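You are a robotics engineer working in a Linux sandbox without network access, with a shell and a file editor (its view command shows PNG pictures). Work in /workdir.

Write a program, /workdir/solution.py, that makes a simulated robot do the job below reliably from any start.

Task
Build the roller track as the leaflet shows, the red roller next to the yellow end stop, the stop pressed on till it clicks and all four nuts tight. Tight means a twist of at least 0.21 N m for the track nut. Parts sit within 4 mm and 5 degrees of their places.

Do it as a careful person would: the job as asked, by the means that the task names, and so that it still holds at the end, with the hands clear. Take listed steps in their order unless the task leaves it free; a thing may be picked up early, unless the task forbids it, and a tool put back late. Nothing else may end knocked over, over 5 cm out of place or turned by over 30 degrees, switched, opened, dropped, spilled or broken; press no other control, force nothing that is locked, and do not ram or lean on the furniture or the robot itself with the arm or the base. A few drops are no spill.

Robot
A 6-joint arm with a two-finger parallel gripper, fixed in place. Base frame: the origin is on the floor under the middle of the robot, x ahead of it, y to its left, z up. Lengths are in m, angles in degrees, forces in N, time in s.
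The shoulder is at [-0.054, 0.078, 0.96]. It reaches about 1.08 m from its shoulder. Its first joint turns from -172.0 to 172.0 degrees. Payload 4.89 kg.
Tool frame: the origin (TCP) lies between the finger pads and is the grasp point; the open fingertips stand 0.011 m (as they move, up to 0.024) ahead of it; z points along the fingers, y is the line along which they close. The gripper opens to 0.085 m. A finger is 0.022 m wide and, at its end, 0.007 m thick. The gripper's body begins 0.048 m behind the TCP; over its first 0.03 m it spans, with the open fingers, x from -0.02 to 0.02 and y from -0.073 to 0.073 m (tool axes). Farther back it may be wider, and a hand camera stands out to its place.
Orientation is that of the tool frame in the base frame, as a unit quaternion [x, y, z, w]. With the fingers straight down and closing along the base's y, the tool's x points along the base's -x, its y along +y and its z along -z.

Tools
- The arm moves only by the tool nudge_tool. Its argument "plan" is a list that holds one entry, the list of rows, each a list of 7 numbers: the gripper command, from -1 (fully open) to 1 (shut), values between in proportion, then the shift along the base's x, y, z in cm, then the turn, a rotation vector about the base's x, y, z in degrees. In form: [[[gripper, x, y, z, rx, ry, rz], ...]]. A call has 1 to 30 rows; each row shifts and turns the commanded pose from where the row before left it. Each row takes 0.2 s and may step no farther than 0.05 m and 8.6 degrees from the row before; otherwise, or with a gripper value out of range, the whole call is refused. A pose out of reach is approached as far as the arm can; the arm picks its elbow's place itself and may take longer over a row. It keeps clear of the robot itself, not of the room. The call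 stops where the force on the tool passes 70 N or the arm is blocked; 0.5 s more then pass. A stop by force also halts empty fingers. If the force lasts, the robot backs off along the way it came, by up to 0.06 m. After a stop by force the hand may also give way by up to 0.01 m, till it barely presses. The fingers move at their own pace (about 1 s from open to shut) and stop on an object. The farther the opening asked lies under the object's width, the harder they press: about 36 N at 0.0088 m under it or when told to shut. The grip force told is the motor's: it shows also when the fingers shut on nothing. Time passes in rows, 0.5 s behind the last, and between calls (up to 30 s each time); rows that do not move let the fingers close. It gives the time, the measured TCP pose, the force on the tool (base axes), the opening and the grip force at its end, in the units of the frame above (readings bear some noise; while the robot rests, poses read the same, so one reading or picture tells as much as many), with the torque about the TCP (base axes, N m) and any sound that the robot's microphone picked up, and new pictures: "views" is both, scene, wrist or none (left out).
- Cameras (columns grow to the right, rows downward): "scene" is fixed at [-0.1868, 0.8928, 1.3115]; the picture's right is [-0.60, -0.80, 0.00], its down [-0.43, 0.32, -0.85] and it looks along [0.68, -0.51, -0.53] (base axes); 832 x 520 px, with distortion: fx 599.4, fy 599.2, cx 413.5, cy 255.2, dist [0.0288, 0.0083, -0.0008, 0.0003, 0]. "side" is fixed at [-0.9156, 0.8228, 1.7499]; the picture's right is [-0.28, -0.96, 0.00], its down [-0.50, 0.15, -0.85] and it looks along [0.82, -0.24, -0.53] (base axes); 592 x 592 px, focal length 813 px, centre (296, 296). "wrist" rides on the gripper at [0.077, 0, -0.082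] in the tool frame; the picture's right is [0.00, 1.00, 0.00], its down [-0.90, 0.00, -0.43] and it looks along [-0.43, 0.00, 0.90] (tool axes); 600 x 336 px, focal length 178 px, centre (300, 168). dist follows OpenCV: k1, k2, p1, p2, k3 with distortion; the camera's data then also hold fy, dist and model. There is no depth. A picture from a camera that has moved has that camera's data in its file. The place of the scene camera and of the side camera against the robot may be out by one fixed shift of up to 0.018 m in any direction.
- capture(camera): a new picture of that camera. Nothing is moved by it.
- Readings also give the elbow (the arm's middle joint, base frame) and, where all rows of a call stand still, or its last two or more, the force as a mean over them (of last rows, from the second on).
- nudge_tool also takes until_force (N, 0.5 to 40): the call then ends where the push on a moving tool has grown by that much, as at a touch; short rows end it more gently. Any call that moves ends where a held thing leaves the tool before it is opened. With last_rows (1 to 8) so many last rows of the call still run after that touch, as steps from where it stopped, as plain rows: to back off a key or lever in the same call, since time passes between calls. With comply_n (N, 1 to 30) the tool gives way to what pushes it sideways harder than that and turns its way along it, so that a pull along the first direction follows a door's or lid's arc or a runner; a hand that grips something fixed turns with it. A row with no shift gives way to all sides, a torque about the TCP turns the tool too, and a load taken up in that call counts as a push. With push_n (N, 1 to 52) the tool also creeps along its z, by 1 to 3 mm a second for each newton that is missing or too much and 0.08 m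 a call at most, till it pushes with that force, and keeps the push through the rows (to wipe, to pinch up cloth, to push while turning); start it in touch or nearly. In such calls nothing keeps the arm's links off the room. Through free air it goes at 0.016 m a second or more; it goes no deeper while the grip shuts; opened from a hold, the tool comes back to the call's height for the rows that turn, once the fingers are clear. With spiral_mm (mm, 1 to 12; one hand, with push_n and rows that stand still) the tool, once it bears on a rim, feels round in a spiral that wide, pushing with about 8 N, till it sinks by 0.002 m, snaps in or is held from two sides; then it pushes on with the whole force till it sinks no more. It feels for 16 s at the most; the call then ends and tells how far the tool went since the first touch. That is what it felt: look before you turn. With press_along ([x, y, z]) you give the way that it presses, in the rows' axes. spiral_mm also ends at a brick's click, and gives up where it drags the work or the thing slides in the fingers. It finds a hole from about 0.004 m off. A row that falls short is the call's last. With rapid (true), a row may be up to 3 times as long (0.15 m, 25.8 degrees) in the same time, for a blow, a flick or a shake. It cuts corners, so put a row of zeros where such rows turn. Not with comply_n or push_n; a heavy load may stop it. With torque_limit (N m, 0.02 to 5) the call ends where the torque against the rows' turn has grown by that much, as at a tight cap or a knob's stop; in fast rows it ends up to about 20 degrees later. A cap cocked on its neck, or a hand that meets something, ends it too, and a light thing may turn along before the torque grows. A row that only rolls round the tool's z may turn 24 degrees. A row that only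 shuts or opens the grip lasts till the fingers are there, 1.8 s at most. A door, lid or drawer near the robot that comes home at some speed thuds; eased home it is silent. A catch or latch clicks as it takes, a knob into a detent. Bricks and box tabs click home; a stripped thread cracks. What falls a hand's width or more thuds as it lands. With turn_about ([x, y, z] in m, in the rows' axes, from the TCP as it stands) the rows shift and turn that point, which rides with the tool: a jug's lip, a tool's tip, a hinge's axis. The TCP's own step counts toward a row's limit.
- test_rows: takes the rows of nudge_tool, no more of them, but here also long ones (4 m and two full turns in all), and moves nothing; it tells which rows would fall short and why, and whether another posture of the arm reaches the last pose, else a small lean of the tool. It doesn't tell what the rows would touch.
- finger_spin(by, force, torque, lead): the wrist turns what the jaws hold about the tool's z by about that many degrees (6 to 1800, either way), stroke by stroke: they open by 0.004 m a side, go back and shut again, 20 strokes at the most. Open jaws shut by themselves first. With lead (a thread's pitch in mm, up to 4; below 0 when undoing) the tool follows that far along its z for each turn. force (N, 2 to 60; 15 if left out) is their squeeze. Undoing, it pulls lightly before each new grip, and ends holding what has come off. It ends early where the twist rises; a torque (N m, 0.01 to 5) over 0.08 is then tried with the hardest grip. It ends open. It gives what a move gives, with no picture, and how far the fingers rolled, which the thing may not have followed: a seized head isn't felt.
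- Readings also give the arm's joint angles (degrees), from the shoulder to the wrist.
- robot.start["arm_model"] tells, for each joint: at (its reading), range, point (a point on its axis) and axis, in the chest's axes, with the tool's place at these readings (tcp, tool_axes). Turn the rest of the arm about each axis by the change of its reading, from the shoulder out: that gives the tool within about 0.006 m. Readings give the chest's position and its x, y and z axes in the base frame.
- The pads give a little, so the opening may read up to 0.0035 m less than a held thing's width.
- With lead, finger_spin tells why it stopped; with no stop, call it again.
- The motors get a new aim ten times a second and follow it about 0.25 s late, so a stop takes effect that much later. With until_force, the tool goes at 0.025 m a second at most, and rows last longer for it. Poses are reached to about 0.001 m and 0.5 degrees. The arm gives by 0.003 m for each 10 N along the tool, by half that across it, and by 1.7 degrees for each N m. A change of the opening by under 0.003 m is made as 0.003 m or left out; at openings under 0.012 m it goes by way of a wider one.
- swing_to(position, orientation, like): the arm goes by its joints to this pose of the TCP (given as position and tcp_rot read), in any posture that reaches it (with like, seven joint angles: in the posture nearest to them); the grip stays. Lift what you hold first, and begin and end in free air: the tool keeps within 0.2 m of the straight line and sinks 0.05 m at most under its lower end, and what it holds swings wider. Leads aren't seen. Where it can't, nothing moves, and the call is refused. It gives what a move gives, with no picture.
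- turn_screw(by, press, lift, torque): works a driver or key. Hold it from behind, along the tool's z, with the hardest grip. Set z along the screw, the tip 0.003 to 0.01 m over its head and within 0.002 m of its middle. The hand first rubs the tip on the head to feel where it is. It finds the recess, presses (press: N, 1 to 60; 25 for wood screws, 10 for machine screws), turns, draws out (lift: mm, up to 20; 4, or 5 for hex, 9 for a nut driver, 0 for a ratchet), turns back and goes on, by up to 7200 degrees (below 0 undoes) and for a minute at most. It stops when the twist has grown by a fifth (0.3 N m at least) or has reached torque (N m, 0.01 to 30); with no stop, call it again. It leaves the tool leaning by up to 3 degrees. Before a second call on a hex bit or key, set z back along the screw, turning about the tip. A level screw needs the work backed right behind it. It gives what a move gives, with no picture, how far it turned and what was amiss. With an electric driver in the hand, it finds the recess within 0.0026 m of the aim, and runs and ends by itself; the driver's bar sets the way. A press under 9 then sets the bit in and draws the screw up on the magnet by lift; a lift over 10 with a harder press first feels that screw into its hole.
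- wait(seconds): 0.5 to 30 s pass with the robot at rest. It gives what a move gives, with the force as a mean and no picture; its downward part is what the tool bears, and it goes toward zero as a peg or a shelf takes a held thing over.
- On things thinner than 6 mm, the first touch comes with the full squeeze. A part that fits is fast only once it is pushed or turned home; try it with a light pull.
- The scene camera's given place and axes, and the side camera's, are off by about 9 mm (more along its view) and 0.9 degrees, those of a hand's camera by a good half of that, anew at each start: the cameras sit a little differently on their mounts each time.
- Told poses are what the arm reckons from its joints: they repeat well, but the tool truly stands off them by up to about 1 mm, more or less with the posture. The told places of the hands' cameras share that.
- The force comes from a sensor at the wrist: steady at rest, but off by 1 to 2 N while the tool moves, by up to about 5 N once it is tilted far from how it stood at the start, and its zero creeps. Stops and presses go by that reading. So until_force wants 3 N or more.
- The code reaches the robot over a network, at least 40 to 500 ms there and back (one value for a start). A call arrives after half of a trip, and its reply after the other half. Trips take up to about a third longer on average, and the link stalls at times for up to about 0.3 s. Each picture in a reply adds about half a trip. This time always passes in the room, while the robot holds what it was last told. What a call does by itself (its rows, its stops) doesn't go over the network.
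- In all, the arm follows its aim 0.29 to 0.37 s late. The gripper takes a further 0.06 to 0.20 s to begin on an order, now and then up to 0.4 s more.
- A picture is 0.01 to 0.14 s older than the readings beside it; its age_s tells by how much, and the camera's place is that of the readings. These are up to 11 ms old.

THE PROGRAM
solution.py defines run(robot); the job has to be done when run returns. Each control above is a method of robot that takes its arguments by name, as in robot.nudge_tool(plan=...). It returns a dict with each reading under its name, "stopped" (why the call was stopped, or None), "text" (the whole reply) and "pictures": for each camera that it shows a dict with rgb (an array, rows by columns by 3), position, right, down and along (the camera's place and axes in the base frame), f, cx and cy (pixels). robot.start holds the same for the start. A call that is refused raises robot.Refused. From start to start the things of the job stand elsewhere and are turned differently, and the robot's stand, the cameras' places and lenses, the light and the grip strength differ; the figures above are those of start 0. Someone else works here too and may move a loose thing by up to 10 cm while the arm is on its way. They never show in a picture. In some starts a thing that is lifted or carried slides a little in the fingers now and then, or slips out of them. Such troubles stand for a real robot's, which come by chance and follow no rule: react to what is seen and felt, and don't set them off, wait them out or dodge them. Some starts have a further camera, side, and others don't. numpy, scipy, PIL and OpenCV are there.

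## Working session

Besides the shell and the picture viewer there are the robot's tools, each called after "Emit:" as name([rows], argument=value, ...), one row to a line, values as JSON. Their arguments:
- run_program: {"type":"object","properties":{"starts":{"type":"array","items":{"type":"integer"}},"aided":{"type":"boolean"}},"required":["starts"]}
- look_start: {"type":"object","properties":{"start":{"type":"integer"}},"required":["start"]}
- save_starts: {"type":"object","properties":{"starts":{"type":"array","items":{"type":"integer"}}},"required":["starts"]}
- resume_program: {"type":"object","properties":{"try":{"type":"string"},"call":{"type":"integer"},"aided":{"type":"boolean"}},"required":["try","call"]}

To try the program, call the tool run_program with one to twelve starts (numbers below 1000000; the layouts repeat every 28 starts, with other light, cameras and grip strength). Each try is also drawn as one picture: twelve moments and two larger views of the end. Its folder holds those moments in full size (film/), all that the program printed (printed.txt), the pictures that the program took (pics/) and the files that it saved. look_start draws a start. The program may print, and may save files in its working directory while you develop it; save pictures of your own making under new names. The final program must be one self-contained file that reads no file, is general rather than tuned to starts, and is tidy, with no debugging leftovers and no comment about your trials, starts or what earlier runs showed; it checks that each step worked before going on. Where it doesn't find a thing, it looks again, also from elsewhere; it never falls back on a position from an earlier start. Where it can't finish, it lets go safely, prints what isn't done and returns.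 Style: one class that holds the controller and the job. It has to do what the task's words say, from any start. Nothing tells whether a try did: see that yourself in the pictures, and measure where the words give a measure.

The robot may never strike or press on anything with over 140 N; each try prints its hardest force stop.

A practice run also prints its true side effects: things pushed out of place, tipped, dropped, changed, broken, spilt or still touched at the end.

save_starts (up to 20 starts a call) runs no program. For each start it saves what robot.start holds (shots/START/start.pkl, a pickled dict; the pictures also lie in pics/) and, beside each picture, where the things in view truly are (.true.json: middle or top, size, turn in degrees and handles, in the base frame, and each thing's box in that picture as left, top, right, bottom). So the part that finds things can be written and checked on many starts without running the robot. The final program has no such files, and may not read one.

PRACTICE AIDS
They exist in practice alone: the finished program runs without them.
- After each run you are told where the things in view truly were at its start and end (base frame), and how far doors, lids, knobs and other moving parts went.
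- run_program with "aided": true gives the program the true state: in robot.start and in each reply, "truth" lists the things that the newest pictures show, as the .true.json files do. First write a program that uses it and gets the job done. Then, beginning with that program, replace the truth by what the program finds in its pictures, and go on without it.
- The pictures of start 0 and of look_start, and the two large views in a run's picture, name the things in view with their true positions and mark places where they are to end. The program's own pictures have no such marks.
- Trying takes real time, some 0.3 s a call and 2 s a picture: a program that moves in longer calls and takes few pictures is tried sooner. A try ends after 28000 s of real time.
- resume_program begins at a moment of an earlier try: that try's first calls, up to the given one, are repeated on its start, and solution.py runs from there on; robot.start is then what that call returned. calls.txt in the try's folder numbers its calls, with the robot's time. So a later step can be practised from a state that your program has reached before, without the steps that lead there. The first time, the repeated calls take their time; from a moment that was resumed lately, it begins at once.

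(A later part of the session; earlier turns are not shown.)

Emit:
run_program(starts=[237,218,219,220,221,222,223,224,225,226])

```text
start 237: the program ran to its end; ended at 1141 s after 484 calls; force stops 0; side effects: none; picture: runs/031_start237/film.png
truly, at the start (base frame, m): track bed middle [0.63, 0.58, 0.769], turned 138.0 degrees; side rail middle [0.765, 0.409, 0.755], turned -135.0 degrees; keeper bar middle [0.812, 0.269, 0.755], turned 55.0 degrees; side rail middle [0.794, 0.344, 0.755], turned 46.0 degrees; keeper bar middle [0.857, 0.237, 0.755], turned 55.0 degrees; track roller middle [0.401, 0.83, 0.76], turned -62.0 degrees; track roller middle [0.421, 0.792, 0.76], turned -62.0 degrees; track roller middle [0.441, 0.754, 0.76], turned -62.0 degrees; track roller middle [0.34, 0.944, 0.76], turned -62.0 degrees; track roller middle [0.36, 0.906, 0.76], turned -62.0 degrees; brake roller middle [0.38, 0.868, 0.76], turned -62.0 degrees; track nut middle [0.311, 0.591, 0.748], turned -136.0 degrees; track nut middle [0.51, 0.443, 0.748], turned -119.0 degrees; track nut middle [0.42, 0.481, 0.748], turned 63.0 degrees; track nut middle [0.492, 0.387, 0.748], turned 62.0 degrees; end stop middle [0.572, 0.344, 0.749], turned 35.0 degrees
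truly, at the end (base frame, m): track bed middle [0.621, 0.571, 0.769], turned 138.0 degrees; side rail middle [0.562, 0.505, 0.763], turned 138.0 degrees; keeper bar middle [0.681, 0.635, 0.781], turned -42.0 degrees; side rail middle [0.681, 0.635, 0.763], turned -43.0 degrees; keeper bar middle [0.562, 0.506, 0.781], turned -42.0 degrees; track roller middle [0.638, 0.556, 0.772], turned -43.0 degrees; track roller middle [0.67, 0.527, 0.772], turned -43.0 degrees; track roller middle [0.702, 0.498, 0.772], turned -42.0 degrees; track roller middle [0.574, 0.615, 0.772], turned -42.0 degrees; track roller middle [0.606, 0.584, 0.772], turned -42.0 degrees; brake roller middle [0.543, 0.643, 0.772], turned -42.0 degrees; track nut middle [0.462, 0.597, 0.792], turned -39.0 degrees; track nut middle [0.781, 0.544, 0.792], turned -174.0 degrees; track nut middle [0.662, 0.414, 0.792], turned -70.0 degrees; track nut middle [0.58, 0.727, 0.792], turned 116.0 degrees; end stop middle [0.517, 0.666, 0.779], turned 137.0 degrees

start 218: the program ran to its end; ended at 1118 s after 510 calls; force stops 0; side effects: none; picture: runs/031_start218/film.png
truly, at the start (base frame, m): track bed middle [0.635, 0.569, 0.769], turned -46.0 degrees; side rail middle [0.705, 0.369, 0.755], turned 43.0 degrees; keeper bar middle [0.874, 0.365, 0.755], turned 48.0 degrees; side rail middle [0.785, 0.353, 0.755], turned 45.0 degrees; keeper bar middle [0.916, 0.328, 0.755], turned 48.0 degrees; track roller middle [0.338, 0.77, 0.76], turned -45.0 degrees; track roller middle [0.368, 0.74, 0.76], turned -45.0 degrees; track roller middle [0.398, 0.709, 0.76], turned -45.0 degrees; track roller middle [0.247, 0.862, 0.76], turned -45.0 degrees; track roller middle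 [0.277, 0.832, 0.76], turned -45.0 degrees; brake roller middle [0.308, 0.801, 0.76], turned -45.0 degrees; track nut middle [0.329, 0.567, 0.748], turned 170.0 degrees; track nut middle [0.388, 0.522, 0.748], turned -177.0 degrees; track nut middle [0.512, 0.481, 0.748], turned -37.0 degrees; track nut middle [0.453, 0.439, 0.748], turned -91.0 degrees; end stop middle [0.583, 0.376, 0.749], turned -136.0 degrees
truly, at the end (base frame, m): track bed middle [0.631, 0.565, 0.769], turned -46.0 degrees; side rail middle [0.566, 0.504, 0.763], turned -46.0 degrees; keeper bar middle [0.694, 0.626, 0.781], turned -46.0 degrees; side rail middle [0.694, 0.626, 0.763], turned -46.0 degrees; keeper bar middle [0.567, 0.505, 0.781], turned -46.0 degrees; track roller middle [0.616, 0.581, 0.772], turned -46.0 degrees; track roller middle [0.585, 0.612, 0.772], turned -46.0 degrees; track roller middle [0.556, 0.643, 0.772], turned -46.0 degrees; track roller middle [0.674, 0.519, 0.772], turned -46.0 degrees; track roller middle [0.645, 0.55, 0.772], turned -46.0 degrees; brake roller middle [0.704, 0.488, 0.772], turned -46.0 degrees; track nut middle [0.789, 0.527, 0.792], turned 90.0 degrees; track nut middle [0.6, 0.724, 0.792], turned -138.0 degrees; track nut middle [0.473, 0.602, 0.792], turned 66.0 degrees; track nut middle [0.661, 0.406, 0.792], turned 127.0 degrees; end stop middle [0.728, 0.463, 0.779], turned -46.0 degrees
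Fitting a red roller: the track is not where it was seen.

start 219: the program ran to its end; ended at 1084 s after 503 calls; force stops 0; side effects: none; picture: runs/031_start219/film.png
truly, at the start (base frame, m): track bed middle [0.653, 0.569, 0.769], turned -44.0 degrees; side rail middle [0.749, 0.4, 0.755], turned 44.0 degrees; keeper bar middle [0.847, 0.27, 0.755], turned 52.0 degrees; side rail middle [0.857, 0.42, 0.755], turned 48.0 degrees; keeper bar middle [0.891, 0.235, 0.755], turned 52.0 degrees; track roller middle [0.399, 0.828, 0.76], turned -60.0 degrees; track roller middle [0.42, 0.791, 0.76], turned -60.0 degrees; track roller middle [0.442, 0.754, 0.76], turned -60.0 degrees; track roller middle [0.334, 0.94, 0.76], turned -60.0 degrees; track roller middle [0.356, 0.903, 0.76], turned -60.0 degrees; brake roller middle [0.377, 0.866, 0.76], turned -60.0 degrees; track nut middle [0.352, 0.612, 0.748], turned 153.0 degrees; track nut middle [0.424, 0.534, 0.748], turned -92.0 degrees; track nut middle [0.475, 0.499, 0.748], turned 150.0 degrees; track nut middle [0.484, 0.438, 0.748], turned -129.0 degrees; end stop middle [0.609, 0.374, 0.749], turned 42.0 degrees
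truly, at the end (base frame, m): track bed middle [0.638, 0.553, 0.769], turned -44.0 degrees; side rail middle [0.576, 0.489, 0.763], turned -44.0 degrees; keeper bar middle [0.698, 0.616, 0.781], turned -44.0 degrees; side rail middle [0.698, 0.616, 0.763], turned -44.0 degrees; keeper bar middle [0.577, 0.49, 0.781], turned -44.0 degrees; track roller middle [0.623, 0.568, 0.772], turned -44.0 degrees; track roller middle [0.591, 0.599, 0.772], turned -44.0 degrees; track roller middle [0.56, 0.629, 0.772], turned -44.0 degrees; track roller middle [0.684, 0.509, 0.772], turned -44.0 degrees; track roller middle [0.652, 0.538, 0.772], turned -44.0 degrees; brake roller middle [0.714, 0.479, 0.772], turned -44.0 degrees; track nut middle [0.797, 0.522, 0.792], turned 72.0 degrees; track nut middle [0.601, 0.711, 0.792], turned -60.0 degrees; track nut middle [0.479, 0.584, 0.792], turned -101.0 degrees; track nut middle [0.675, 0.395, 0.792], turned 103.0 degrees; end stop middle [0.739, 0.455, 0.779], turned 136.0 degrees

start 220: the program ran to its end; ended at 1091 s after 489 calls; force stops 0; side effects: none; picture: runs/031_start220/film.png
truly, at the start (base frame, m): track bed middle [0.612, 0.532, 0.769], turned -45.0 degrees; side rail middle [0.74, 0.391, 0.755], turned 44.0 degrees; keeper bar middle [0.867, 0.282, 0.755], turned 36.0 degrees; side rail middle [0.739, 0.301, 0.755], turned 43.0 degrees; keeper bar middle [0.9, 0.236, 0.755], turned 36.0 degrees; track roller middle [0.315, 0.733, 0.76], turned -30.0 degrees; track roller middle [0.353, 0.711, 0.76], turned -30.0 degrees; track roller middle [0.39, 0.689, 0.76], turned -30.0 degrees; track roller middle [0.204, 0.798, 0.76], turned -30.0 degrees; track roller middle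 [0.241, 0.776, 0.76], turned -30.0 degrees; brake roller middle [0.278, 0.754, 0.76], turned -30.0 degrees; track nut middle [0.462, 0.476, 0.748], turned -38.0 degrees; track nut middle [0.418, 0.521, 0.748], turned -33.0 degrees; track nut middle [0.514, 0.433, 0.748], turned 37.0 degrees; track nut middle [0.428, 0.425, 0.748], turned 54.0 degrees; end stop middle [0.556, 0.287, 0.749], turned 89.0 degrees
truly, at the end (base frame, m): track bed middle [0.612, 0.532, 0.769], turned -45.0 degrees; side rail middle [0.55, 0.47, 0.763], turned -45.0 degrees; keeper bar middle [0.674, 0.594, 0.781], turned -45.0 degrees; side rail middle [0.674, 0.595, 0.763], turned -45.0 degrees; keeper bar middle [0.55, 0.47, 0.781], turned -45.0 degrees; track roller middle [0.597, 0.547, 0.772], turned -45.0 degrees; track roller middle [0.566, 0.579, 0.772], turned -45.0 degrees; track roller middle [0.535, 0.608, 0.772], turned -45.0 degrees; track roller middle [0.657, 0.487, 0.772], turned -45.0 degrees; track roller middle [0.626, 0.517, 0.772], turned -45.0 degrees; brake roller middle [0.688, 0.457, 0.772], turned -45.0 degrees; track nut middle [0.578, 0.69, 0.792], turned -5.0 degrees; track nut middle [0.646, 0.373, 0.792], turned 179.0 degrees; track nut middle [0.454, 0.565, 0.792], turned 153.0 degrees; track nut middle [0.77, 0.498, 0.792], turned -19.0 degrees; end stop middle [0.712, 0.432, 0.779], turned 135.0 degrees

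start 221: the program ran to its end; ended at 1363 s after 524 calls; force stops 0; side effects: none; picture: runs/031_start221/film.png
truly, at the start (base frame, m): track bed middle [0.929, -0.077, 0.769], turned -93.0 degrees; side rail middle [0.891, -0.308, 0.755], turned 4.0 degrees; keeper bar middle [0.902, -0.46, 0.755], turned -4.0 degrees; side rail middle [0.922, -0.367, 0.755], turned -4.0 degrees; keeper bar middle [0.898, -0.516, 0.755], turned -4.0 degrees; track roller middle [0.859, 0.235, 0.76], turned -100.0 degrees; track roller middle [0.852, 0.193, 0.76], turned -100.0 degrees; track roller middle [0.845, 0.151, 0.76], turned -100.0 degrees; track roller middle [0.881, 0.363, 0.76], turned -100.0 degrees; track roller middle [0.873, 0.32, 0.76], turned -100.0 degrees; brake roller middle [0.866, 0.278, 0.76], turned -100.0 degrees; track nut middle [0.773, 0.033, 0.748], turned -103.0 degrees; track nut middle [0.706, 0.063, 0.748], turned -117.0 degrees; track nut middle [0.736, -0.08, 0.748], turned 104.0 degrees; track nut middle [0.708, -0.021, 0.748], turned -112.0 degrees; end stop middle [0.702, -0.194, 0.749], turned -61.0 degrees
truly, at the end (base frame, m): track bed middle [0.854, -0.072, 0.769], turned -93.0 degrees; side rail middle [0.766, -0.066, 0.763], turned -93.0 degrees; keeper bar middle [0.942, -0.077, 0.781], turned -93.0 degrees; side rail middle [0.942, -0.076, 0.763], turned -93.0 degrees; keeper bar middle [0.767, -0.068, 0.781], turned -93.0 degrees; track roller middle [0.856, -0.05, 0.772], turned -93.0 degrees; track roller middle [0.858, -0.006, 0.772], turned -93.0 degrees; track roller middle [0.861, 0.037, 0.772], turned -93.0 degrees; track roller middle [0.851, -0.135, 0.772], turned -93.0 degrees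; track roller middle [0.853, -0.092, 0.772], turned -93.0 degrees; brake roller middle [0.848, -0.178, 0.772], turned -93.0 degrees; track nut middle [0.935, -0.213, 0.792], turned -167.0 degrees; track nut middle [0.95, 0.059, 0.792], turned -79.0 degrees; track nut middle [0.759, -0.203, 0.792], turned -9.0 degrees; track nut middle [0.774, 0.069, 0.792], turned -14.0 degrees; end stop middle [0.846, -0.213, 0.779], turned -93.0 degrees

start 222: the program ran to its end; ended at 1330 s after 615 calls; force stops 0; side effects: none; picture: runs/031_start222/film.png
truly, at the start (base frame, m): track bed middle [0.575, -0.476, 0.769], turned -134.0 degrees; side rail middle [0.387, -0.603, 0.755], turned -45.0 degrees; keeper bar middle [0.287, -0.707, 0.755], turned -42.0 degrees; side rail middle [0.462, -0.769, 0.755], turned -48.0 degrees; keeper bar middle [0.249, -0.748, 0.755], turned -42.0 degrees; track roller middle [0.809, -0.266, 0.76], turned -146.0 degrees; track roller middle [0.773, -0.29, 0.76], turned -146.0 degrees; track roller middle [0.737, -0.314, 0.76], turned -146.0 degrees; track roller middle [0.916, -0.194, 0.76], turned -146.0 degrees; track roller middle [0.881, -0.218, 0.76], turned -146.0 degrees; brake roller middle [0.845, -0.242, 0.76], turned -146.0 degrees; track nut middle [0.605, -0.234, 0.748], turned 174.0 degrees; track nut middle [0.51, -0.29, 0.748], turned -127.0 degrees; track nut middle [0.376, -0.364, 0.748], turned 66.0 degrees; track nut middle [0.325, -0.42, 0.748], turned -1.0 degrees; end stop middle [0.382, -0.473, 0.749], turned -39.0 degrees
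truly, at the end (base frame, m): track bed middle [0.575, -0.476, 0.769], turned -134.0 degrees; side rail middle [0.512, -0.415, 0.763], turned -134.0 degrees; keeper bar middle [0.638, -0.537, 0.781], turned -134.0 degrees; side rail middle [0.638, -0.537, 0.763], turned -134.0 degrees; keeper bar middle [0.512, -0.415, 0.781], turned -134.0 degrees; track roller middle [0.59, -0.461, 0.772], turned -134.0 degrees; track roller middle [0.621, -0.429, 0.772], turned -134.0 degrees; track roller middle [0.65, -0.398, 0.772], turned -134.0 degrees; track roller middle [0.531, -0.521, 0.772], turned -134.0 degrees; track roller middle [0.56, -0.49, 0.772], turned -134.0 degrees; brake roller middle [0.5, -0.552, 0.772], turned -134.0 degrees; track nut middle [0.606, -0.317, 0.792], turned -80.0 degrees; track nut middle [0.732, -0.44, 0.792], turned -87.0 degrees; track nut middle [0.417, -0.512, 0.792], turned -58.0 degrees; track nut middle [0.543, -0.635, 0.792], turned -47.0 degrees; end stop middle [0.476, -0.577, 0.779], turned -134.0 degrees
Fitting a red roller: the track is not where it was seen.
Fitting a red roller: the track is not where it was seen.
Fitting a red roller: the track is not where it was seen.
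Fitting a red roller: the track is not where it was seen.
Fitting a nut: the fingers did not shut on the nut.
Fitting a stop: the gripper can't get at the stop.

start 223: the program ran to its end; ended at 1777 s after 812 calls; force stops 0; side effects: none; picture: runs/031_start223/film.png
truly, at the start (base frame, m): track bed middle [0.922, -0.085, 0.769], turned -87.0 degrees; side rail middle [0.891, -0.29, 0.755], turned 3.0 degrees; keeper bar middle [0.947, -0.386, 0.755], turned 7.0 degrees; side rail middle [0.846, -0.595, 0.755], turned 8.0 degrees; keeper bar middle [0.953, -0.441, 0.755], turned 7.0 degrees; track roller middle [0.81, 0.229, 0.76], turned -65.0 degrees; track roller middle [0.828, 0.19, 0.76], turned -65.0 degrees; track roller middle [0.847, 0.151, 0.76], turned -65.0 degrees; track roller middle [0.755, 0.346, 0.76], turned -65.0 degrees; track roller middle [0.773, 0.307, 0.76], turned -65.0 degrees; brake roller middle [0.791, 0.268, 0.76], turned -65.0 degrees; track nut middle [0.681, 0.058, 0.748], turned 21.0 degrees; track nut middle [0.738, 0.012, 0.748], turned -34.0 degrees; track nut middle [0.753, -0.062, 0.748], turned -32.0 degrees; track nut middle [0.682, -0.085, 0.748], turned 100.0 degrees; end stop middle [0.724, -0.186, 0.749], turned -89.0 degrees
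truly, at the end (base frame, m): track bed middle [0.795, 0.097, 0.769], turned -112.0 degrees; side rail middle [0.713, 0.13, 0.763], turned -112.0 degrees; keeper bar middle [0.877, 0.065, 0.781], turned -112.0 degrees; side rail middle [0.877, 0.065, 0.763], turned -112.0 degrees; keeper bar middle [0.712, 0.129, 0.781], turned -112.0 degrees; track roller middle [0.803, 0.117, 0.772], turned -112.0 degrees; track roller middle [0.818, 0.158, 0.772], turned -111.0 degrees; track roller middle [0.835, 0.197, 0.772], turned -112.0 degrees; track roller middle [0.772, 0.037, 0.772], turned -111.0 degrees; track roller middle [0.787, 0.078, 0.772], turned -111.0 degrees; brake roller middle [0.756, -0.002, 0.772], turned -112.0 degrees; track nut middle [0.763, 0.256, 0.792], turned 113.0 degrees; track nut middle [0.663, 0.003, 0.792], turned -177.0 degrees; track nut middle [0.827, -0.062, 0.792], turned -96.0 degrees; track nut middle [0.927, 0.191, 0.792], turned 130.0 degrees; end stop middle [0.782, -0.394, 0.771], turned 61.0 degrees
Fitting a rail: the stop is not where it was seen.
Fitting a rail: it slipped out of the fingers.
Fitting a red roller: the track is not where it was seen.
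Fitting a stop: it slipped out of the fingers.
Fitting a stop: the stop is not where it was seen.
Fitting a stop: the track is not where it was seen.
Fitting a stop: the track is not where it was seen.
Fitting a stop: the track is not where it was seen.
Fitting a stop: the track is not where it was seen.
Fitting a stop: the track is not where it was seen.
Fitting a stop: the track is not where it was seen.
Fitting a stop: the track is not where it was seen.
Fitting a stop: the track is not where it was seen.
Fitting a stop: the track is not where it was seen.
Fitting a stop: the track is not where it was seen.
Not done, as a stop could not be fitted. Still to be fitted: 1 x stop

start 224: the program ran to its end; ended at 1061 s after 476 calls; force stops 0; side effects: none; picture: runs/031_start224/film.png
truly, at the start (base frame, m): track bed middle [0.651, 0.454, 0.769], turned -44.0 degrees; side rail middle [0.785, 0.286, 0.755], turned 50.0 degrees; keeper bar middle [0.857, 0.122, 0.755], turned 49.0 degrees; side rail middle [0.753, 0.184, 0.755], turned 45.0 degrees; keeper bar middle [0.899, 0.085, 0.755], turned 49.0 degrees; track roller middle [0.351, 0.632, 0.76], turned -52.0 degrees; track roller middle [0.377, 0.598, 0.76], turned -52.0 degrees; track roller middle [0.403, 0.564, 0.76], turned -52.0 degrees; track roller middle [0.272, 0.735, 0.76], turned -52.0 degrees; track roller middle [0.299, 0.7, 0.76], turned -52.0 degrees; brake roller middle [0.325, 0.666, 0.76], turned -52.0 degrees; track nut middle [0.442, 0.423, 0.748], turned -175.0 degrees; track nut middle [0.413, 0.367, 0.748], turned 21.0 degrees; track nut middle [0.507, 0.303, 0.748], turned -45.0 degrees; track nut middle [0.496, 0.401, 0.748], turned -24.0 degrees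; end stop middle [0.593, 0.234, 0.749], turned 152.0 degrees
truly, at the end (base frame, m): track bed middle [0.65, 0.454, 0.769], turned -44.0 degrees; side rail middle [0.59, 0.391, 0.763], turned -44.0 degrees; keeper bar middle [0.71, 0.517, 0.781], turned -44.0 degrees; side rail middle [0.71, 0.518, 0.763], turned -44.0 degrees; keeper bar middle [0.59, 0.39, 0.781], turned -44.0 degrees; track roller middle [0.635, 0.469, 0.772], turned -44.0 degrees; track roller middle [0.603, 0.499, 0.772], turned -44.0 degrees; track roller middle [0.572, 0.529, 0.772], turned -44.0 degrees; track roller middle [0.696, 0.41, 0.772], turned -44.0 degrees; track roller middle [0.665, 0.44, 0.772], turned -44.0 degrees; brake roller middle [0.728, 0.381, 0.772], turned -43.0 degrees; track nut middle [0.613, 0.612, 0.792], turned -125.0 degrees; track nut middle [0.81, 0.424, 0.792], turned -56.0 degrees; track nut middle [0.688, 0.296, 0.792], turned -154.0 degrees; track nut middle [0.491, 0.484, 0.792], turned 78.0 degrees; end stop middle [0.752, 0.357, 0.779], turned -44.0 degrees

start 225: the program ran to its end; ended at 1296 s after 559 calls; force stops 0; side effects: none; picture: runs/031_start225/film.png
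truly, at the start (base frame, m): track bed middle [0.728, 0.504, 0.769], turned -42.0 degrees; side rail middle [0.812, 0.298, 0.755], turned 48.0 degrees; keeper bar middle [0.997, 0.281, 0.755], turned 45.0 degrees; side rail middle [0.898, 0.311, 0.755], turned 45.0 degrees; keeper bar middle [1.037, 0.241, 0.755], turned 45.0 degrees; track roller middle [0.45, 0.734, 0.76], turned -17.0 degrees; track roller middle [0.491, 0.721, 0.76], turned -17.0 degrees; track roller middle [0.532, 0.708, 0.76], turned -17.0 degrees; track roller middle [0.326, 0.773, 0.76], turned -17.0 degrees; track roller middle [0.368, 0.76, 0.76], turned -17.0 degrees; brake roller middle [0.409, 0.747, 0.76], turned -17.0 degrees; track nut middle [0.482, 0.469, 0.748], turned -27.0 degrees; track nut middle [0.389, 0.476, 0.748], turned -28.0 degrees; track nut middle [0.549, 0.434, 0.748], turned -29.0 degrees; track nut middle [0.633, 0.377, 0.748], turned 120.0 degrees; end stop middle [0.687, 0.296, 0.749], turned -87.0 degrees
truly, at the end (base frame, m): track bed middle [0.686, 0.467, 0.769], turned -42.0 degrees; side rail middle [0.627, 0.401, 0.763], turned -42.0 degrees; keeper bar middle [0.745, 0.532, 0.781], turned -42.0 degrees; side rail middle [0.745, 0.533, 0.763], turned -42.0 degrees; keeper bar middle [0.628, 0.4, 0.781], turned -42.0 degrees; track roller middle [0.67, 0.482, 0.772], turned -42.0 degrees; track roller middle [0.637, 0.51, 0.772], turned -42.0 degrees; track roller middle [0.606, 0.539, 0.772], turned -41.0 degrees; track roller middle [0.734, 0.425, 0.772], turned -42.0 degrees; track roller middle [0.701, 0.453, 0.772], turned -42.0 degrees; brake roller middle [0.766, 0.395, 0.772], turned -42.0 degrees; track nut middle [0.526, 0.492, 0.792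], turned 96.0 degrees; track nut middle [0.846, 0.442, 0.792], turned -111.0 degrees; track nut middle [0.644, 0.623, 0.792], turned 55.0 degrees; track nut middle [0.729, 0.31, 0.792], turned 5.0 degrees; end stop middle [0.792, 0.373, 0.779], turned -42.0 degrees
Fitting a rail: it slipped out of the fingers.

start 226: the program ran to its end; ended at 2187 s after 977 calls; force stops 0; side effects: none; picture: runs/031_start226/film.png
truly, at the start (base frame, m): track bed middle [0.665, 0.551, 0.769], turned -37.0 degrees; side rail middle [0.799, 0.366, 0.755], turned 52.0 degrees; keeper bar middle [0.956, 0.288, 0.755], turned 69.0 degrees; side rail middle [0.841, 0.313, 0.755], turned 46.0 degrees; keeper bar middle [1.008, 0.267, 0.755], turned 69.0 degrees; track roller middle [0.41, 0.778, 0.76], turned -25.0 degrees; track roller middle [0.449, 0.76, 0.76], turned -25.0 degrees; track roller middle [0.488, 0.742, 0.76], turned -25.0 degrees; track roller middle [0.293, 0.833, 0.76], turned -25.0 degrees; track roller middle [0.332, 0.814, 0.76], turned -25.0 degrees; brake roller middle [0.371, 0.796, 0.76], turned -25.0 degrees; track nut middle [0.453, 0.546, 0.748], turned -44.0 degrees; track nut middle [0.384, 0.511, 0.748], turned 156.0 degrees; track nut middle [0.499, 0.468, 0.748], turned -84.0 degrees; track nut middle [0.439, 0.437, 0.748], turned 82.0 degrees; end stop middle [0.581, 0.299, 0.749], turned 86.0 degrees
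truly, at the end (base frame, m): track bed middle [0.641, 0.521, 0.769], turned -37.0 degrees; side rail middle [0.694, 0.592, 0.763], turned -37.0 degrees; keeper bar middle [0.694, 0.591, 0.781], turned -37.0 degrees; side rail middle [0.588, 0.451, 0.763], turned -37.0 degrees; keeper bar middle [0.589, 0.451, 0.781], turned -37.0 degrees; track roller middle [0.624, 0.534, 0.772], turned -37.0 degrees; track roller middle [0.589, 0.562, 0.772], turned -37.0 degrees; track roller middle [0.555, 0.586, 0.772], turned -37.0 degrees; track roller middle [0.693, 0.483, 0.772], turned -37.0 degrees; track roller middle [0.657, 0.509, 0.772], turned -37.0 degrees; brake roller middle [0.727, 0.458, 0.772], turned -37.0 degrees; track nut middle [0.585, 0.673, 0.792], turned 21.0 degrees; track nut middle [0.48, 0.533, 0.792], turned -97.0 degrees; track nut middle [0.803, 0.51, 0.792], turned -140.0 degrees; track nut middle [0.697, 0.369, 0.792], turned -26.0 degrees; end stop middle [0.754, 0.436, 0.779], turned 143.0 degrees
Fitting a rail: it slipped out of the fingers.
Fitting a rail: something is in the way to the rail.
Fitting a rail: the rail could not be turned upright.
Fitting a rail: the rail hangs askew in the fingers.
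Fitting a rail: the rail could not be turned upright.
Fitting a rail: it slipped out of the fingers.
Fitting a rail: it slipped out of the fingers.
Fitting a rail: the arm met something on its way.
Fitting a rail: something is in the way to the rail.
Fitting a rail: it slipped out of the fingers.
```

View /workdir/runs/031_start223/film.png

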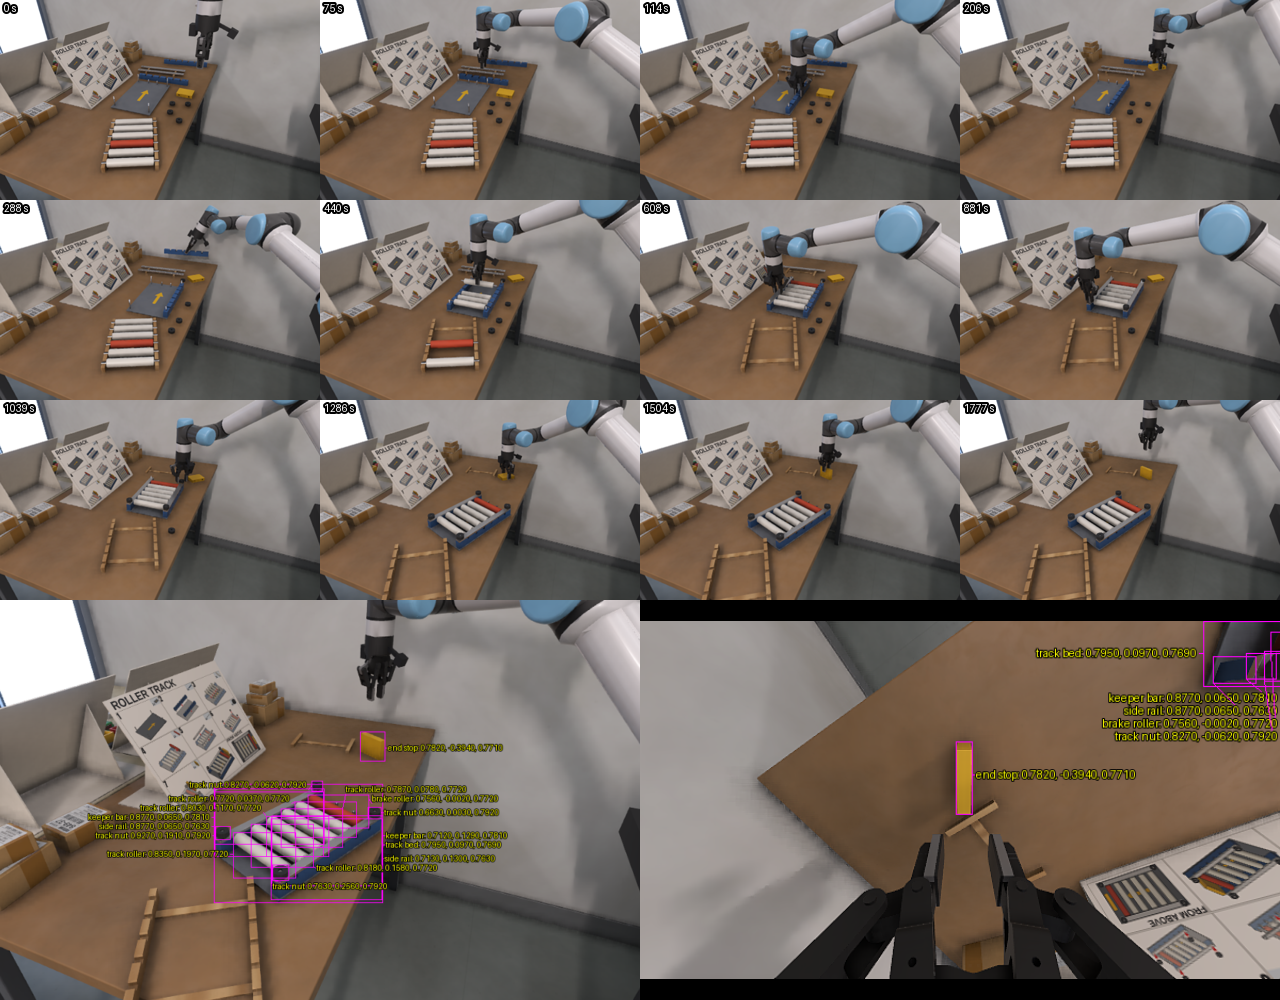

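```bash
cd /workdir && cat dev/pl.py dev/pv.py && python dev/pl.py 031_start223 031_start222 031_start218 031_start226; ls runs/031_start223 | head; head -5 runs/031_start223/calls.txt | cut -c1-300
```

```text
import glob,json,sys
# numbers of the pictures just before each survey
for r in sys.argv[1:]:
    d=glob.glob('/workdir/runs/'+r+'*')[0]; L=[(int(f.split('/')[-1].split('_')[0]),json.load(open(f))['position'][2]>1.03) for f in sorted(glob.glob(d+'/pics/*wrist.json'))]; L.sort()
    print(d[-12:],[[n for n,_ in L[max(0,i-6):i]] for i in range(12,len(L)-3) if not L[i-1][1] and sum(h for _,h in L[i:i+4])>=3 and L[i][1]])
# pv.py RUN lo hi scale cols : wrist pictures of a run
import glob,json,numpy as np,cv2,sys
ims=[]
a=sys.argv[1:]; sc=float(a[0]); cols=int(a[1])
for spec in a[2:]:
    r,rng=spec.split(':'); lo,hi=map(int,rng.split('-')); d=glob.glob('/workdir/runs/'+r+'*')[0]
    for f in sorted(glob.glob(d+'/pics/*wrist.png')):
        n=int(f.split('/')[-1].split('_')[0])
        if lo<=n<=hi:
            im=cv2.resize(cv2.imread(f),None,fx=sc,fy=sc,interpolation=cv2.INTER_AREA); cv2.putText(im,d[-3:]+':'+str(n),(5,20),0,.6,(0,255,0),2); ims.append(im)
while len(ims)%cols: ims.append(ims[0]*0)
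cv2.imwrite('/workdir/v/a.png',np.vstack([np.hstack(ims[i:i+cols]) for i in range(0,len(ims),cols)]))
031_start223 [[37, 44, 49, 52, 55, 58], [61, 62, 63, 65, 66, 69], [257, 258, 261, 264, 267, 276], [485, 486, 521, 528, 529, 564], [574, 575, 576, 577, 579, 594], [615, 629, 631, 645, 647, 655], [665, 666, 667, 669, 671, 678], [688, 689, 691, 693, 695, 702], [712, 713, 714, 716, 718, 725], [736, 737, 738, 740, 742, 749], [759, 760, 761, 763, 765, 772], [783, 784, 785, 787, 789, 796], [806, 807, 808, 810, 812, 820], [830, 831, 832, 834, 836, 843]]
031_start222 [[183, 184, 187, 190, 193, 202], [214, 216, 217, 218, 220, 230], [243, 244, 245, 248, 249, 259], [272, 273, 274, 276, 277, 287], [397, 399, 412, 419, 420, 456], [515, 522, 523, 558, 565, 566]]
031_start218 [[192, 197, 200, 202, 203, 213]]
031_start226 [[16, 17, 19, 20, 24, 33], [38, 39, 41, 42, 46, 64], [164, 181, 182, 198, 199, 200], [216, 217, 219, 220, 222, 230], [347, 363, 379, 394, 410, 425], [442, 443, 444, 446, 462, 463], [474, 475, 476, 477, 478, 481], [492, 493, 496, 497, 513, 529], [536, 537, 538, 540, 556, 574]]
calls.txt
film
film.png
pics
printed.txt
solution.py
1 2.4 s nudge_tool
2 5.2 s nudge_tool
3 7.6 s nudge_tool
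4 10.2 s nudge_tool
5 14.3 s nudge_tool
```

```bash
cd /workdir && python dev/pv.py 0.55 4 031_start223:476-600 && sed -n 440,570p runs/031_start223/calls.txt | awk '{printf "%s:%s:%s  ", $1,$2,substr($4,1,1)}'; ls runs/031_start223/pics | sed -n '1,4p'; cat runs/031_start223/pics/564_wrist.json
```

```text
440:955.5:n  441:958.5:n  442:961.9:n  443:965.8:n  444:969.4:n  445:973.2:n  446:976.6:n  447:980.2:n  448:983.7:n  449:987.0:n  450:990.3:n  451:993.5:n  452:997.1:n  453:1000.3:n  454:1003.7:n  455:1007.1:n  456:1010.5:n  457:1014.3:n  458:1017.7:n  459:1020.9:n  460:1022.5:n  461:1024.7:n  462:1039.3:f  463:1040.5:n  464:1042.5:n  465:1043.9:n  466:1046.7:n  467:1048.5:n  468:1052.0:n  469:1054.6:n  470:1055.8:n  471:1057.5:n  472:1059.3:n  473:1060.3:n  474:1061.5:n  475:1065.5:n  476:1067.1:n  477:1069.0:n  478:1070.6:n  479:1072.4:n  480:1074.0:n  481:1075.0:n  482:1077.3:n  483:1080.8:n  484:1084.2:n  485:1088.0:n  486:1091.4:n  487:1094.8:n  488:1098.2:n  489:1101.6:n  490:1105.0:n  491:1108.5:n  492:1111.8:n  493:1115.2:n  494:1118.4:n  495:1122.0:n  496:1125.4:n  497:1128.8:n  498:1132.3:n  499:1135.7:n  500:1139.1:n  501:1140.7:n  502:1142.9:n  503:1158.1:f  504:1159.4:n  505:1161.2:n  506:1162.6:n  507:1165.5:n  508:1167.2:n  509:1170.6:n  510:1172.2:n  511:1174.5:n  512:1175.5:n  513:1177.1:n  514:1178.9:n  515:1179.9:n  516:1181.6:n  517:1183.4:n  518:1184.6:n  519:1188.0:n  520:1190.4:n  521:1193.1:n  522:1195.8:n  523:1198.4:n  524:1211.0:n  525:1212.6:n  526:1214.9:n  527:1215.9:n  528:1217.5:n  529:1220.0:n  530:1221.0:n  531:1222.7:n  532:1228.8:n  533:1229.8:n  534:1231.4:n  535:1233.0:n  536:1233.9:n  537:1235.0:n  538:1238.1:n  539:1239.8:n  540:1242.8:n  541:1245.5:n  542:1248.2:n  543:1250.9:n  544:1253.6:n  545:1266.6:n  546:1268.2:n  547:1269.3:n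  548:1271.3:n  549:1273.0:n  550:1274.0:n  551:1276.2:n  552:1282.0:n  553:1283.3:n  554:1285.5:n  555:1287.1:n  556:1288.1:n  557:1289.3:n  558:1290.3:n  559:1291.9:n  560:1294.3:n  561:1295.3:n  562:1296.9:n  563:1298.7:n  564:1299.7:n  565:1301.4:n  566:1305.3:n  567:1306.3:n  568:1308.5:n  569:1310.0:n  570:1311.0:n  000_scene.json
000_scene.png
000_side.json
000_side.png
{"position": [0.6841, -0.4186, 0.8953], "right": [-0.6956, 0.7184, 0.0009], "down": [0.648, 0.6268, 0.4327], "along": [0.3103, 0.3015, -0.9016], "f": 177.5, "cx": 300.0, "cy": 168.0, "age_s": 0.049}
```

View /workdir/v/a.png

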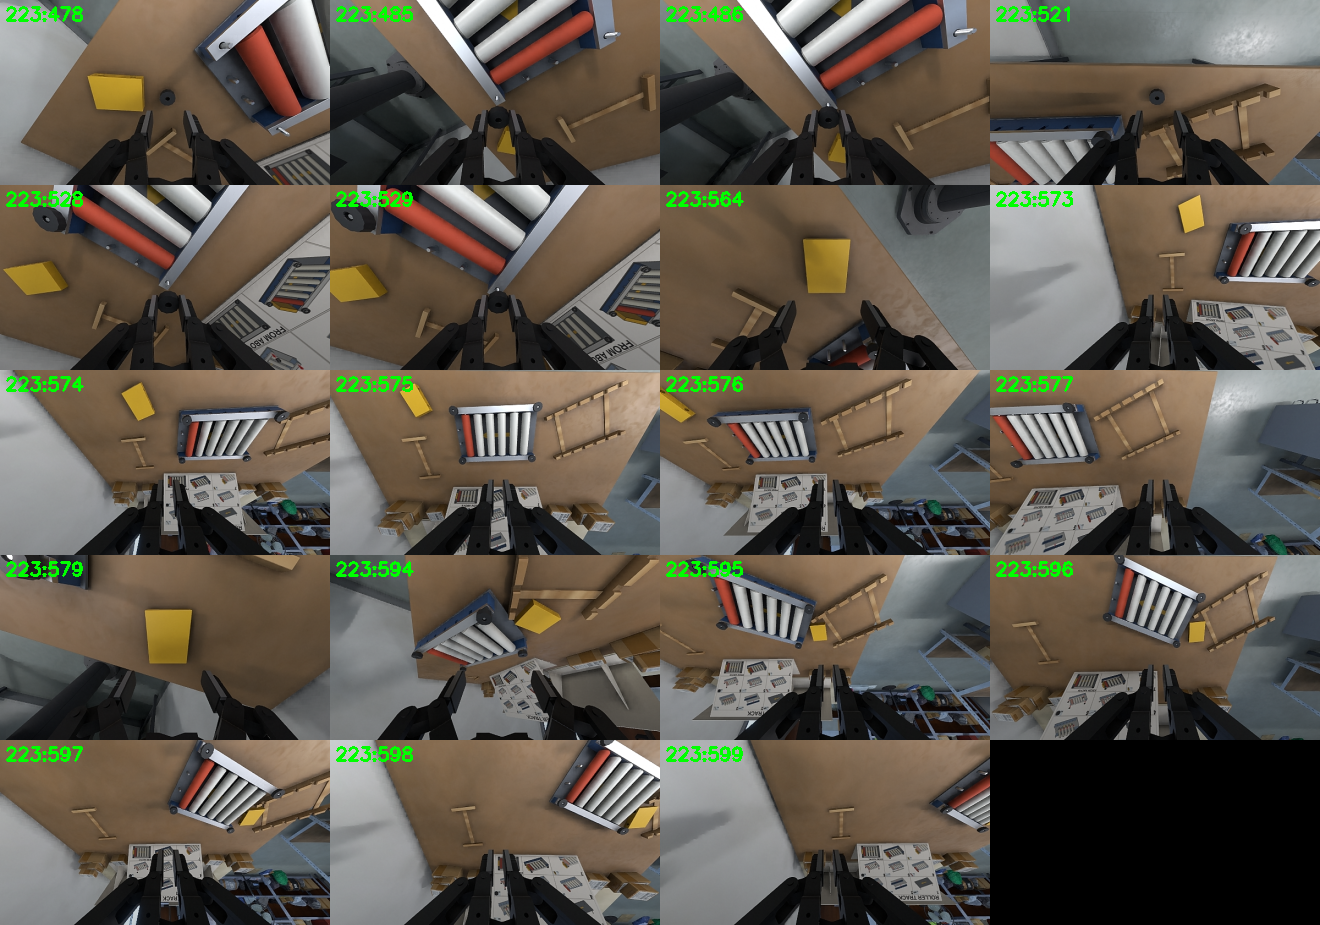

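```bash
cd /workdir && cat mk.sh; cat dev/tail.py; ls runs/031_start223/film; sed -n 540,580p runs/031_start223/calls.txt | awk '{printf "%s:%s:%s  ", $1,$2,substr($4,1,1)}'; for n in 564 579 594; do cat runs/031_start223/pics/${n}_wrist.json; echo; done
```

```text
# mk.sh [RUN CALL [recover]]
cd /workdir; cat src/a_model.py src/b_vision.py src/c_arm.py src/d_job.py dev/tail.py > solution.py
if [ -n "$1" ]; then python - "$@" <<'PY'
import sys,pickle,glob,zlib,base64
d=glob.glob('runs/'+sys.argv[1]+'*')[0];n=int(sys.argv[2]);b=pickle.load(open(d+'/states.pkl','rb'))[n]
s=open('solution.py').read().replace('#RESUME#',f"import zlib, base64\nRESUME = ({n}, zlib.decompress(base64.b64decode({base64.b64encode(zlib.compress(b))!r})), {len(sys.argv)>3})")
open('solution.py','w').write(s);print(d)
PY
fi
sed -i "s/^#OPTIONS#/$OPT/" solution.py; python -m py_compile solution.py && wc -l solution.py


import pickle, time, traceback, sys
np.set_printoptions(suppress=True, linewidth=220)
LOG = open("log.txt", "w")
DROP, ONLY, CAP, TEST = 0, None, 1100, None
#OPTIONS#
def flat(a): return ' '.join(map(flat, a)) if isinstance(a, tuple) else str(a.tolist()).replace(', ', ' ') if isinstance(a, np.ndarray) else str(a)
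def log(*a): print(flat(a), file=LOG, flush=True)
def show(T): return np.r_[T[:3, 3], Rotation.from_matrix(T[:3, :3]).as_euler("ZYX", degrees=True)].round(1)
class Spy:
    def __init__(s, robot): s.r = robot; s.start = robot.start; s.Refused = robot.Refused; s.n = 0; s.last = robot.start; s.cap = CAP; s.held = None; s.rng = np.random.default_rng(int(abs(robot.start['pictures']['wrist']['rgb'].sum())) if robot.start.get('pictures') else 0)
    def __getattr__(s, name):
        def call(**k):
            if s.n > s.cap: raise KeyError('call cap')
            j = G['j']
            if j.held is not None and j.held is not s.held:
                s.held = j.held; s.fuse = int(s.rng.uniform(3, 45)) if s.rng.random() < DROP else 1e9
            if j.held is not None and name == 'nudge_tool' and DROP:
                rows = k['plan'][0]; s.fuse -= len(rows)
                if s.fuse < 0:
                    at = max(0, len(rows) + int(s.fuse)); g = 1 - (j.width + 14) / 42.5; s.fuse = 1e9; log('   !! forced drop', s.n + 1, j.held.kind)
                    k = dict(plan=[rows[:at][:23] + [[g, *r[1:]] for r in rows[at:at + 2]] + [[g] + [0] * 6] * 3 + [[1] + [0] * 6]], **({'views': 'wrist'} if 'views' in k else {}))
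            s.n += 1; s.last = r = getattr(s.r, name)(**k)
            extra = [l for l in r['text'].split('\n') if l.startswith('heard') or 'out of reach' in l]
            if extra or (r['stopped'] and 'until_force' not in k and 'torque_limit' not in k and name != 'finger_spin'): log('   !!', s.n, (r['stopped'] or '')[:60], extra)
            return r
        return call
G = {}
FITS, SURV, STATES = [], [], {}
_solve_mount, _best, _register, _print, _make_view = solve_mount, best_fit, register, print, make_view
def make_view(picture, mount, gain, tool=None, opening=85):
    v = _make_view(picture, mount, gain, tool, opening); v.info = dict(n=G['spy'].n, told=v.told, mount=mount, gain=gain, tool=tool, width=opening, truth=G['spy'].last.get('truth'))
    return v
def solve_mount(shots, bed):
    out = _solve_mount(shots, bed)
    log("mount", show(out[0]), "bed", show(out[1]), "miss", round(out[2], 3), len(shots))
    return out
def noted(plain):
    def wrapped(views, parts, frame, spread, others=()):
        fit = plain(views, parts, frame, spread, others)
        who = sys._getframe(1).f_code.co_name
        if who in ("track", "sight", "check_hold", "confirm", "inspect"):
            d = show(inv(frame) @ fit.motion @ frame)[:5]
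            G.setdefault('q', []).append(f"{who[:2]}{fit.quality:.2f}".replace('0.', '.') + (flat(d) if abs(d).max() > 1.4 else ''))
            FITS.append(dict(n=G['spy'].n, who=who, parts=[(k, p.copy()) for k, p in parts], frame=frame, spread=spread, others=[(k, p.copy()) for k, p in others], motion=fit.motion, quality=fit.quality, views=[{**v.info, 'truth': None} for v in views]))
        return fit
    return wrapped
register, best_fit = noted(register), noted(best_fit)
def print(*a, **k):
    if k: return _print(*a, **k)
    log("TROUBLE", G['spy'].n, *a, *G.pop('q', ''))
    if a[0].startswith('Not done'): _print(*a)
def trace(name, after=None):
    plain = getattr(RollerTrack, name)
    def wrapped(self, *a, **k):
        out = plain(self, *a, **k)
        log(f"{G['spy'].n} {name}", after(self, out, *a) if after else '', *G.pop('q', ''))
        return out
    setattr(RollerTrack, name, wrapped)
def rel(j): return show(inv(j.bed) @ j.tool @ j.held.grip) if j.held else ''
def state(j): return pickle.dumps({k: v for k, v in vars(j).items() if k not in ('robot', 'reply', 'room', 'find_bed', 'calibrate')})
_stock = RollerTrack.take_stock
def stock(self, views, frames, seats):
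    SURV.append(dict(n=G['spy'].n, state=state(self), views=[v.info for v in views], frames=frames, seats=seats)); old = [p[:3, 3].copy() for k, p in self.loose]; t = time.time()
    _stock(self, views, frames, seats)
    new = [(k, show(inv(self.table) @ p).round().astype(int)) for k, p in self.loose if not any(norm(p[:3, 3] - o) < 4 for o in old)]
    log(f"{G['spy'].n} survey {time.time() - t:.0f}s missing", [k for k in HANDLING if self.missing(k)], 'new', tuple(new), *G.pop('q', ''))
RollerTrack.take_stock = stock
_accept = RollerTrack.accept
def accept(self, kind, finds, least):
    if least == .53: log(G['spy'].n, 'close', round(finds[0][0], 2), show(inv(self.bed) @ finds[0][1]).round().astype(int), 'tilt', int(np.degrees(np.arccos(finds[0][1][2, 2]))))
    _accept(self, kind, finds, least)
RollerTrack.accept = accept
trace('pull_bed', lambda j, o, *a: (a[0].round(), show(j.bed)[:4]))
trace('take', lambda j, o, *a: (j.held.kind, round(j.width, 1), j.reply['grasp_force'], round(j.held.opening), show(DOWN @ j.held.grip)))
trace('settle', lambda j, o, *a: (rel(j),))
trace('lower', lambda j, o, *a: (o, rel(j), j.force.round(1)))
trace('put_down', lambda j, o, *a: show(inv(j.table) @ o[1]))
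trace('confirm', lambda j, o, *a: (a[0], j.reply['time']))
trace('tighten', lambda j, o, *a: j.reply['time'])
trace('find_holes', lambda j, o, *a: show(inv(j.table) @ a[0][1]))
trace('press', lambda j, o, *a: (j.force.round(1), show(inv(j.bed) @ j.tool)[:3]))
trace('draw_out', lambda j, o, *a: (show(inv(j.table) @ a[0][1]), show(inv(j.table) @ j.tool), j.force, j.reply['stopped']))
trace('touch', lambda j, o, *a: round(o, 1))
def saving(name):
    plain = getattr(RollerTrack, name)
    def wrapped(self, *a):
        STATES[G['spy'].n] = pickle.dumps({k: v for k, v in vars(self).items() if k not in ('robot', 'reply', 'find_bed', 'calibrate')})
        log(f"== {G['spy'].n} {name}", a[0] if a else '', self.reply['time'])
        return plain(self, *a)
    setattr(RollerTrack, name, wrapped)
saving('attempt'); saving('free_the_hand')
_steps = RollerTrack.steps
RollerTrack.steps = lambda self: ([_steps(self)[i] for i in ONLY] if ONLY else _steps(self))[len(self.built) - 1:]
def toss(j, part, where, roll=0, height=None):
    """practice only: carry a part somewhere and let it fall"""
    j.take(part); g = j.held.grip
    place = pose(where, bearing((j.tool @ g)[:3, 0]))
    j.travel(place @ inv(g))
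    if roll: j.move(place @ pose(roll=roll) @ inv(g))
    if height is not None: j.move(shifted(j.aim, (j.table[2, 3] + height - (j.aim @ g)[2, 3]) * Z))
    o = j.width + 16; j.held = None; j.grip(o); j.send([j.aim], 4); j.move(shifted(j.aim, 40 * Z))
    log('TOSSED', part[0], apply(inv(j.table), where).round())
_attempt = RollerTrack.attempt
def attempt(j, kind, seat):
    rng = G['spy'].rng
    if TEST == 'rail' and len(j.built) == 2:
        part = j.nearest('rail'); where = part[1][:3, 3].copy() if rng.random() < .5 else j.bed[:3, 3] + 25 * Z
        toss(j, part, where, rng.choice([-50, 50]), 60); j.surveys = 0
    if TEST in ('nuts', 'nutdata') and len(j.built) == 11:
        for k in range(4 if TEST == 'nutdata' else 3):
            where = apply(j.bed, (rng.uniform(-175, 175), rng.uniform(-150, 150), 70))
            try: toss(j, j.nearest('nut'), where)
            except RuntimeError as e: log('toss failed', str(e)); j.free_the_hand()
        j.surveys = 0
        if TEST == 'nutdata':
            j.survey([(kind, seat)]); out = []
            nuts = {tuple(np.round(t['centre'], 2)): t for i in SURV[-1]['views'] for t in i['truth'] if t['name'] == 'track nut'}
            for x, turn in product((-110, 0, 110), (-35, 35)):
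                p = apply(j.bed, (x, 0, 30)); out.append(('scan', p, j.look(j.viewpoint(p, j.outward(p) + turn, -10, 230)).info))
            for t in nuts.values():
                p = np.multiply(t['centre'], 1000) + rng.uniform(-10, 10, 3)
                if p[2] > 700:
                    for turn, pitch in ((-50, -15), (0, 15), (50, -15)):
                        out.append((t, p, j.look(j.viewpoint(p, j.outward(p) + turn, pitch, 185)).info))
            pickle.dump(out, open('close.pkl', 'wb')); raise KeyError('data done')
    return _attempt(j, kind, seat)
RollerTrack.attempt = attempt
RESUME = None
#RESUME#
def run(robot):
    G['spy'] = spy = Spy(robot)
    if RESUME:
        G['j'] = j = RollerTrack.__new__(RollerTrack); vars(j).update(pickle.loads(RESUME[1])); j.robot = spy; j.read(robot.start); j.aim = j.aim if norm((j.aim - j.tool)[:3, 3]) < 20 else j.tool; spy.n = RESUME[0]; spy.cap += spy.n
        j.find_bed = j.calibrate = lambda: None; vars(j).setdefault('clicked', False)
        if RESUME[2]: j.surveys = 0
    else:
        G['j'] = j = RollerTrack(spy)
    try:
        j.build(); log("DONE", len(j.built))
    except Exception:
        log(traceback.format_exc()); _print("FAILED", traceback.format_exc().splitlines()[-1])
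    for name, what in (('states', STATES), ('fits', FITS), ('surv', SURV)): pickle.dump(what, open(name + '.pkl', 'wb'))
00_0s.png
01_75s.png
02_114s.png
03_206s.png
04_288s.png
05_440s.png
06_608s.png
07_881s.png
08_1039s.png
09_1286s.png
10_1504s.png
11_1777s.png
540:1242.8:n  541:1245.5:n  542:1248.2:n  543:1250.9:n  544:1253.6:n  545:1266.6:n  546:1268.2:n  547:1269.3:n  548:1271.3:n  549:1273.0:n  550:1274.0:n  551:1276.2:n  552:1282.0:n  553:1283.3:n  554:1285.5:n  555:1287.1:n  556:1288.1:n  557:1289.3:n  558:1290.3:n  559:1291.9:n  560:1294.3:n  561:1295.3:n  562:1296.9:n  563:1298.7:n  564:1299.7:n  565:1301.4:n  566:1305.3:n  567:1306.3:n  568:1308.5:n  569:1310.0:n  570:1311.0:n  571:1312.2:n  572:1315.4:n  573:1317.0:n  574:1322.5:n  575:1324.1:n  576:1326.5:n  577:1327.4:n  578:1329.7:n  579:1331.3:n  580:1332.3:n  {"position": [0.6841, -0.4186, 0.8953], "right": [-0.6956, 0.7184, 0.0009], "down": [0.648, 0.6268, 0.4327], "along": [0.3103, 0.3015, -0.9016], "f": 177.5, "cx": 300.0, "cy": 168.0, "age_s": 0.049}
{"position": [0.772, -0.355, 0.8952], "right": [0.3765, -0.9264, -0.0031], "down": [-0.8349, -0.3408, 0.4322], "along": [-0.4014, -0.16, -0.9018], "f": 177.5, "cx": 300.0, "cy": 168.0, "age_s": 0.029}
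{"position": [0.7179, 0.365, 0.9268], "right": [0.8338, 0.5521, 0.0006], "down": [0.2705, -0.4095, 0.8713], "along": [0.4813, -0.7263, -0.4908], "f": 177.5, "cx": 300.0, "cy": 168.0, "age_s": 0.039}
```

```bash
cd /workdir && cat dev/off.py; cat lg.sh; ls dev
```

```text
# offline helpers: load the sources and saved states
import pickle,glob,json,sys,time
from PIL import Image
exec(''.join(open('/workdir/src/'+n+'.py').read() for n in ('a_model','b_vision','c_arm','d_job')))
np.set_printoptions(suppress=True, linewidth=220)
def show(T): return np.r_[T[:3, 3], Rotation.from_matrix(T[:3, :3]).as_euler("ZYX", degrees=True)].round(1)
def rundir(r): return glob.glob('/workdir/runs/'+r+'*')[0] if not r.startswith('/') else r
def job(blob):
    j=RollerTrack.__new__(RollerTrack); j.room=None; vars(j).update(pickle.loads(blob)); return j
def state(r,n): return job(pickle.load(open(rundir(r)+'/states.pkl','rb'))[n])
_idx={}
def picture(r,told):
    d=rundir(r)
    if d not in _idx: _idx[d]=[(f,json.load(open(f))) for f in sorted(glob.glob(d+'/pics/*wrist.json'))]
    c=[(norm(np.multiply(m['position'],1000)-told[:3,3])+100*norm(m['along']-told[:3,2]),f,m) for f,m in _idx[d]]
    return sorted(c,key=lambda x:x[0])
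def view_of(r,info,k=0):
    c=picture(r,info['told']); c=[x for x in c if x[0]<c[0][0]+0.02]
    if len(c)>1:
        c.sort(key=lambda x:abs(int(x[1].split('/')[-1].split('_')[0])-info['n']))
    _,f,m=c[0]; p=dict(m); p['rgb']=np.array(Image.open(f[:-5]+'.png').convert('RGB'))
    v=make_view(p,info['mount'],info['gain'],info['tool'],info['width']); v.file=f; return v
def draw(v,parts,others=(),scale=2,col=(255,0,255),im=None):
    if im is None: im=cv2.resize(v.rgb.clip(0,255).astype(np.uint8),None,fx=scale,fy=scale,interpolation=cv2.INTER_CUBIC)
    for p in outline(v,parts,others).pixels: cv2.circle(im,tuple(int(x) for x in ((p+.5)*scale).round()),1,col,-1)
    return im
def sheet(ims,cols,path):
    while len(ims)%cols: ims.append(ims[0]*0)
    Image.fromarray(np.vstack([np.hstack(ims[i:i+cols]) for i in range(0,len(ims),cols)])).save(path)
# lg.sh RUNGLOB [grep pattern] [width]
for d in /workdir/runs/$1*; do echo "#### $d"; grep -E "${2:-.}" $d/log.txt | cut -c1-${3:-200}; done
ba.py
ba1.py
boss.py
cal.npy
crop.py
ed.py
h.py
h2.py
hull.py
lay.py
lib.py
mg.py
mont.py
ng.py
ns.py
nutdim.py
odd.py
off.py
pl.py
pv.py
rl.py
sheet.py
slides.py
sv.py
t1.py
t2.py
t3.py
t4.py
t5.py
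t6.py
t7.py
t8.py
t9.py
tail.py
tail_survey.py
tum.py
vf.py
x1.py
x12.py
xbase.py
```

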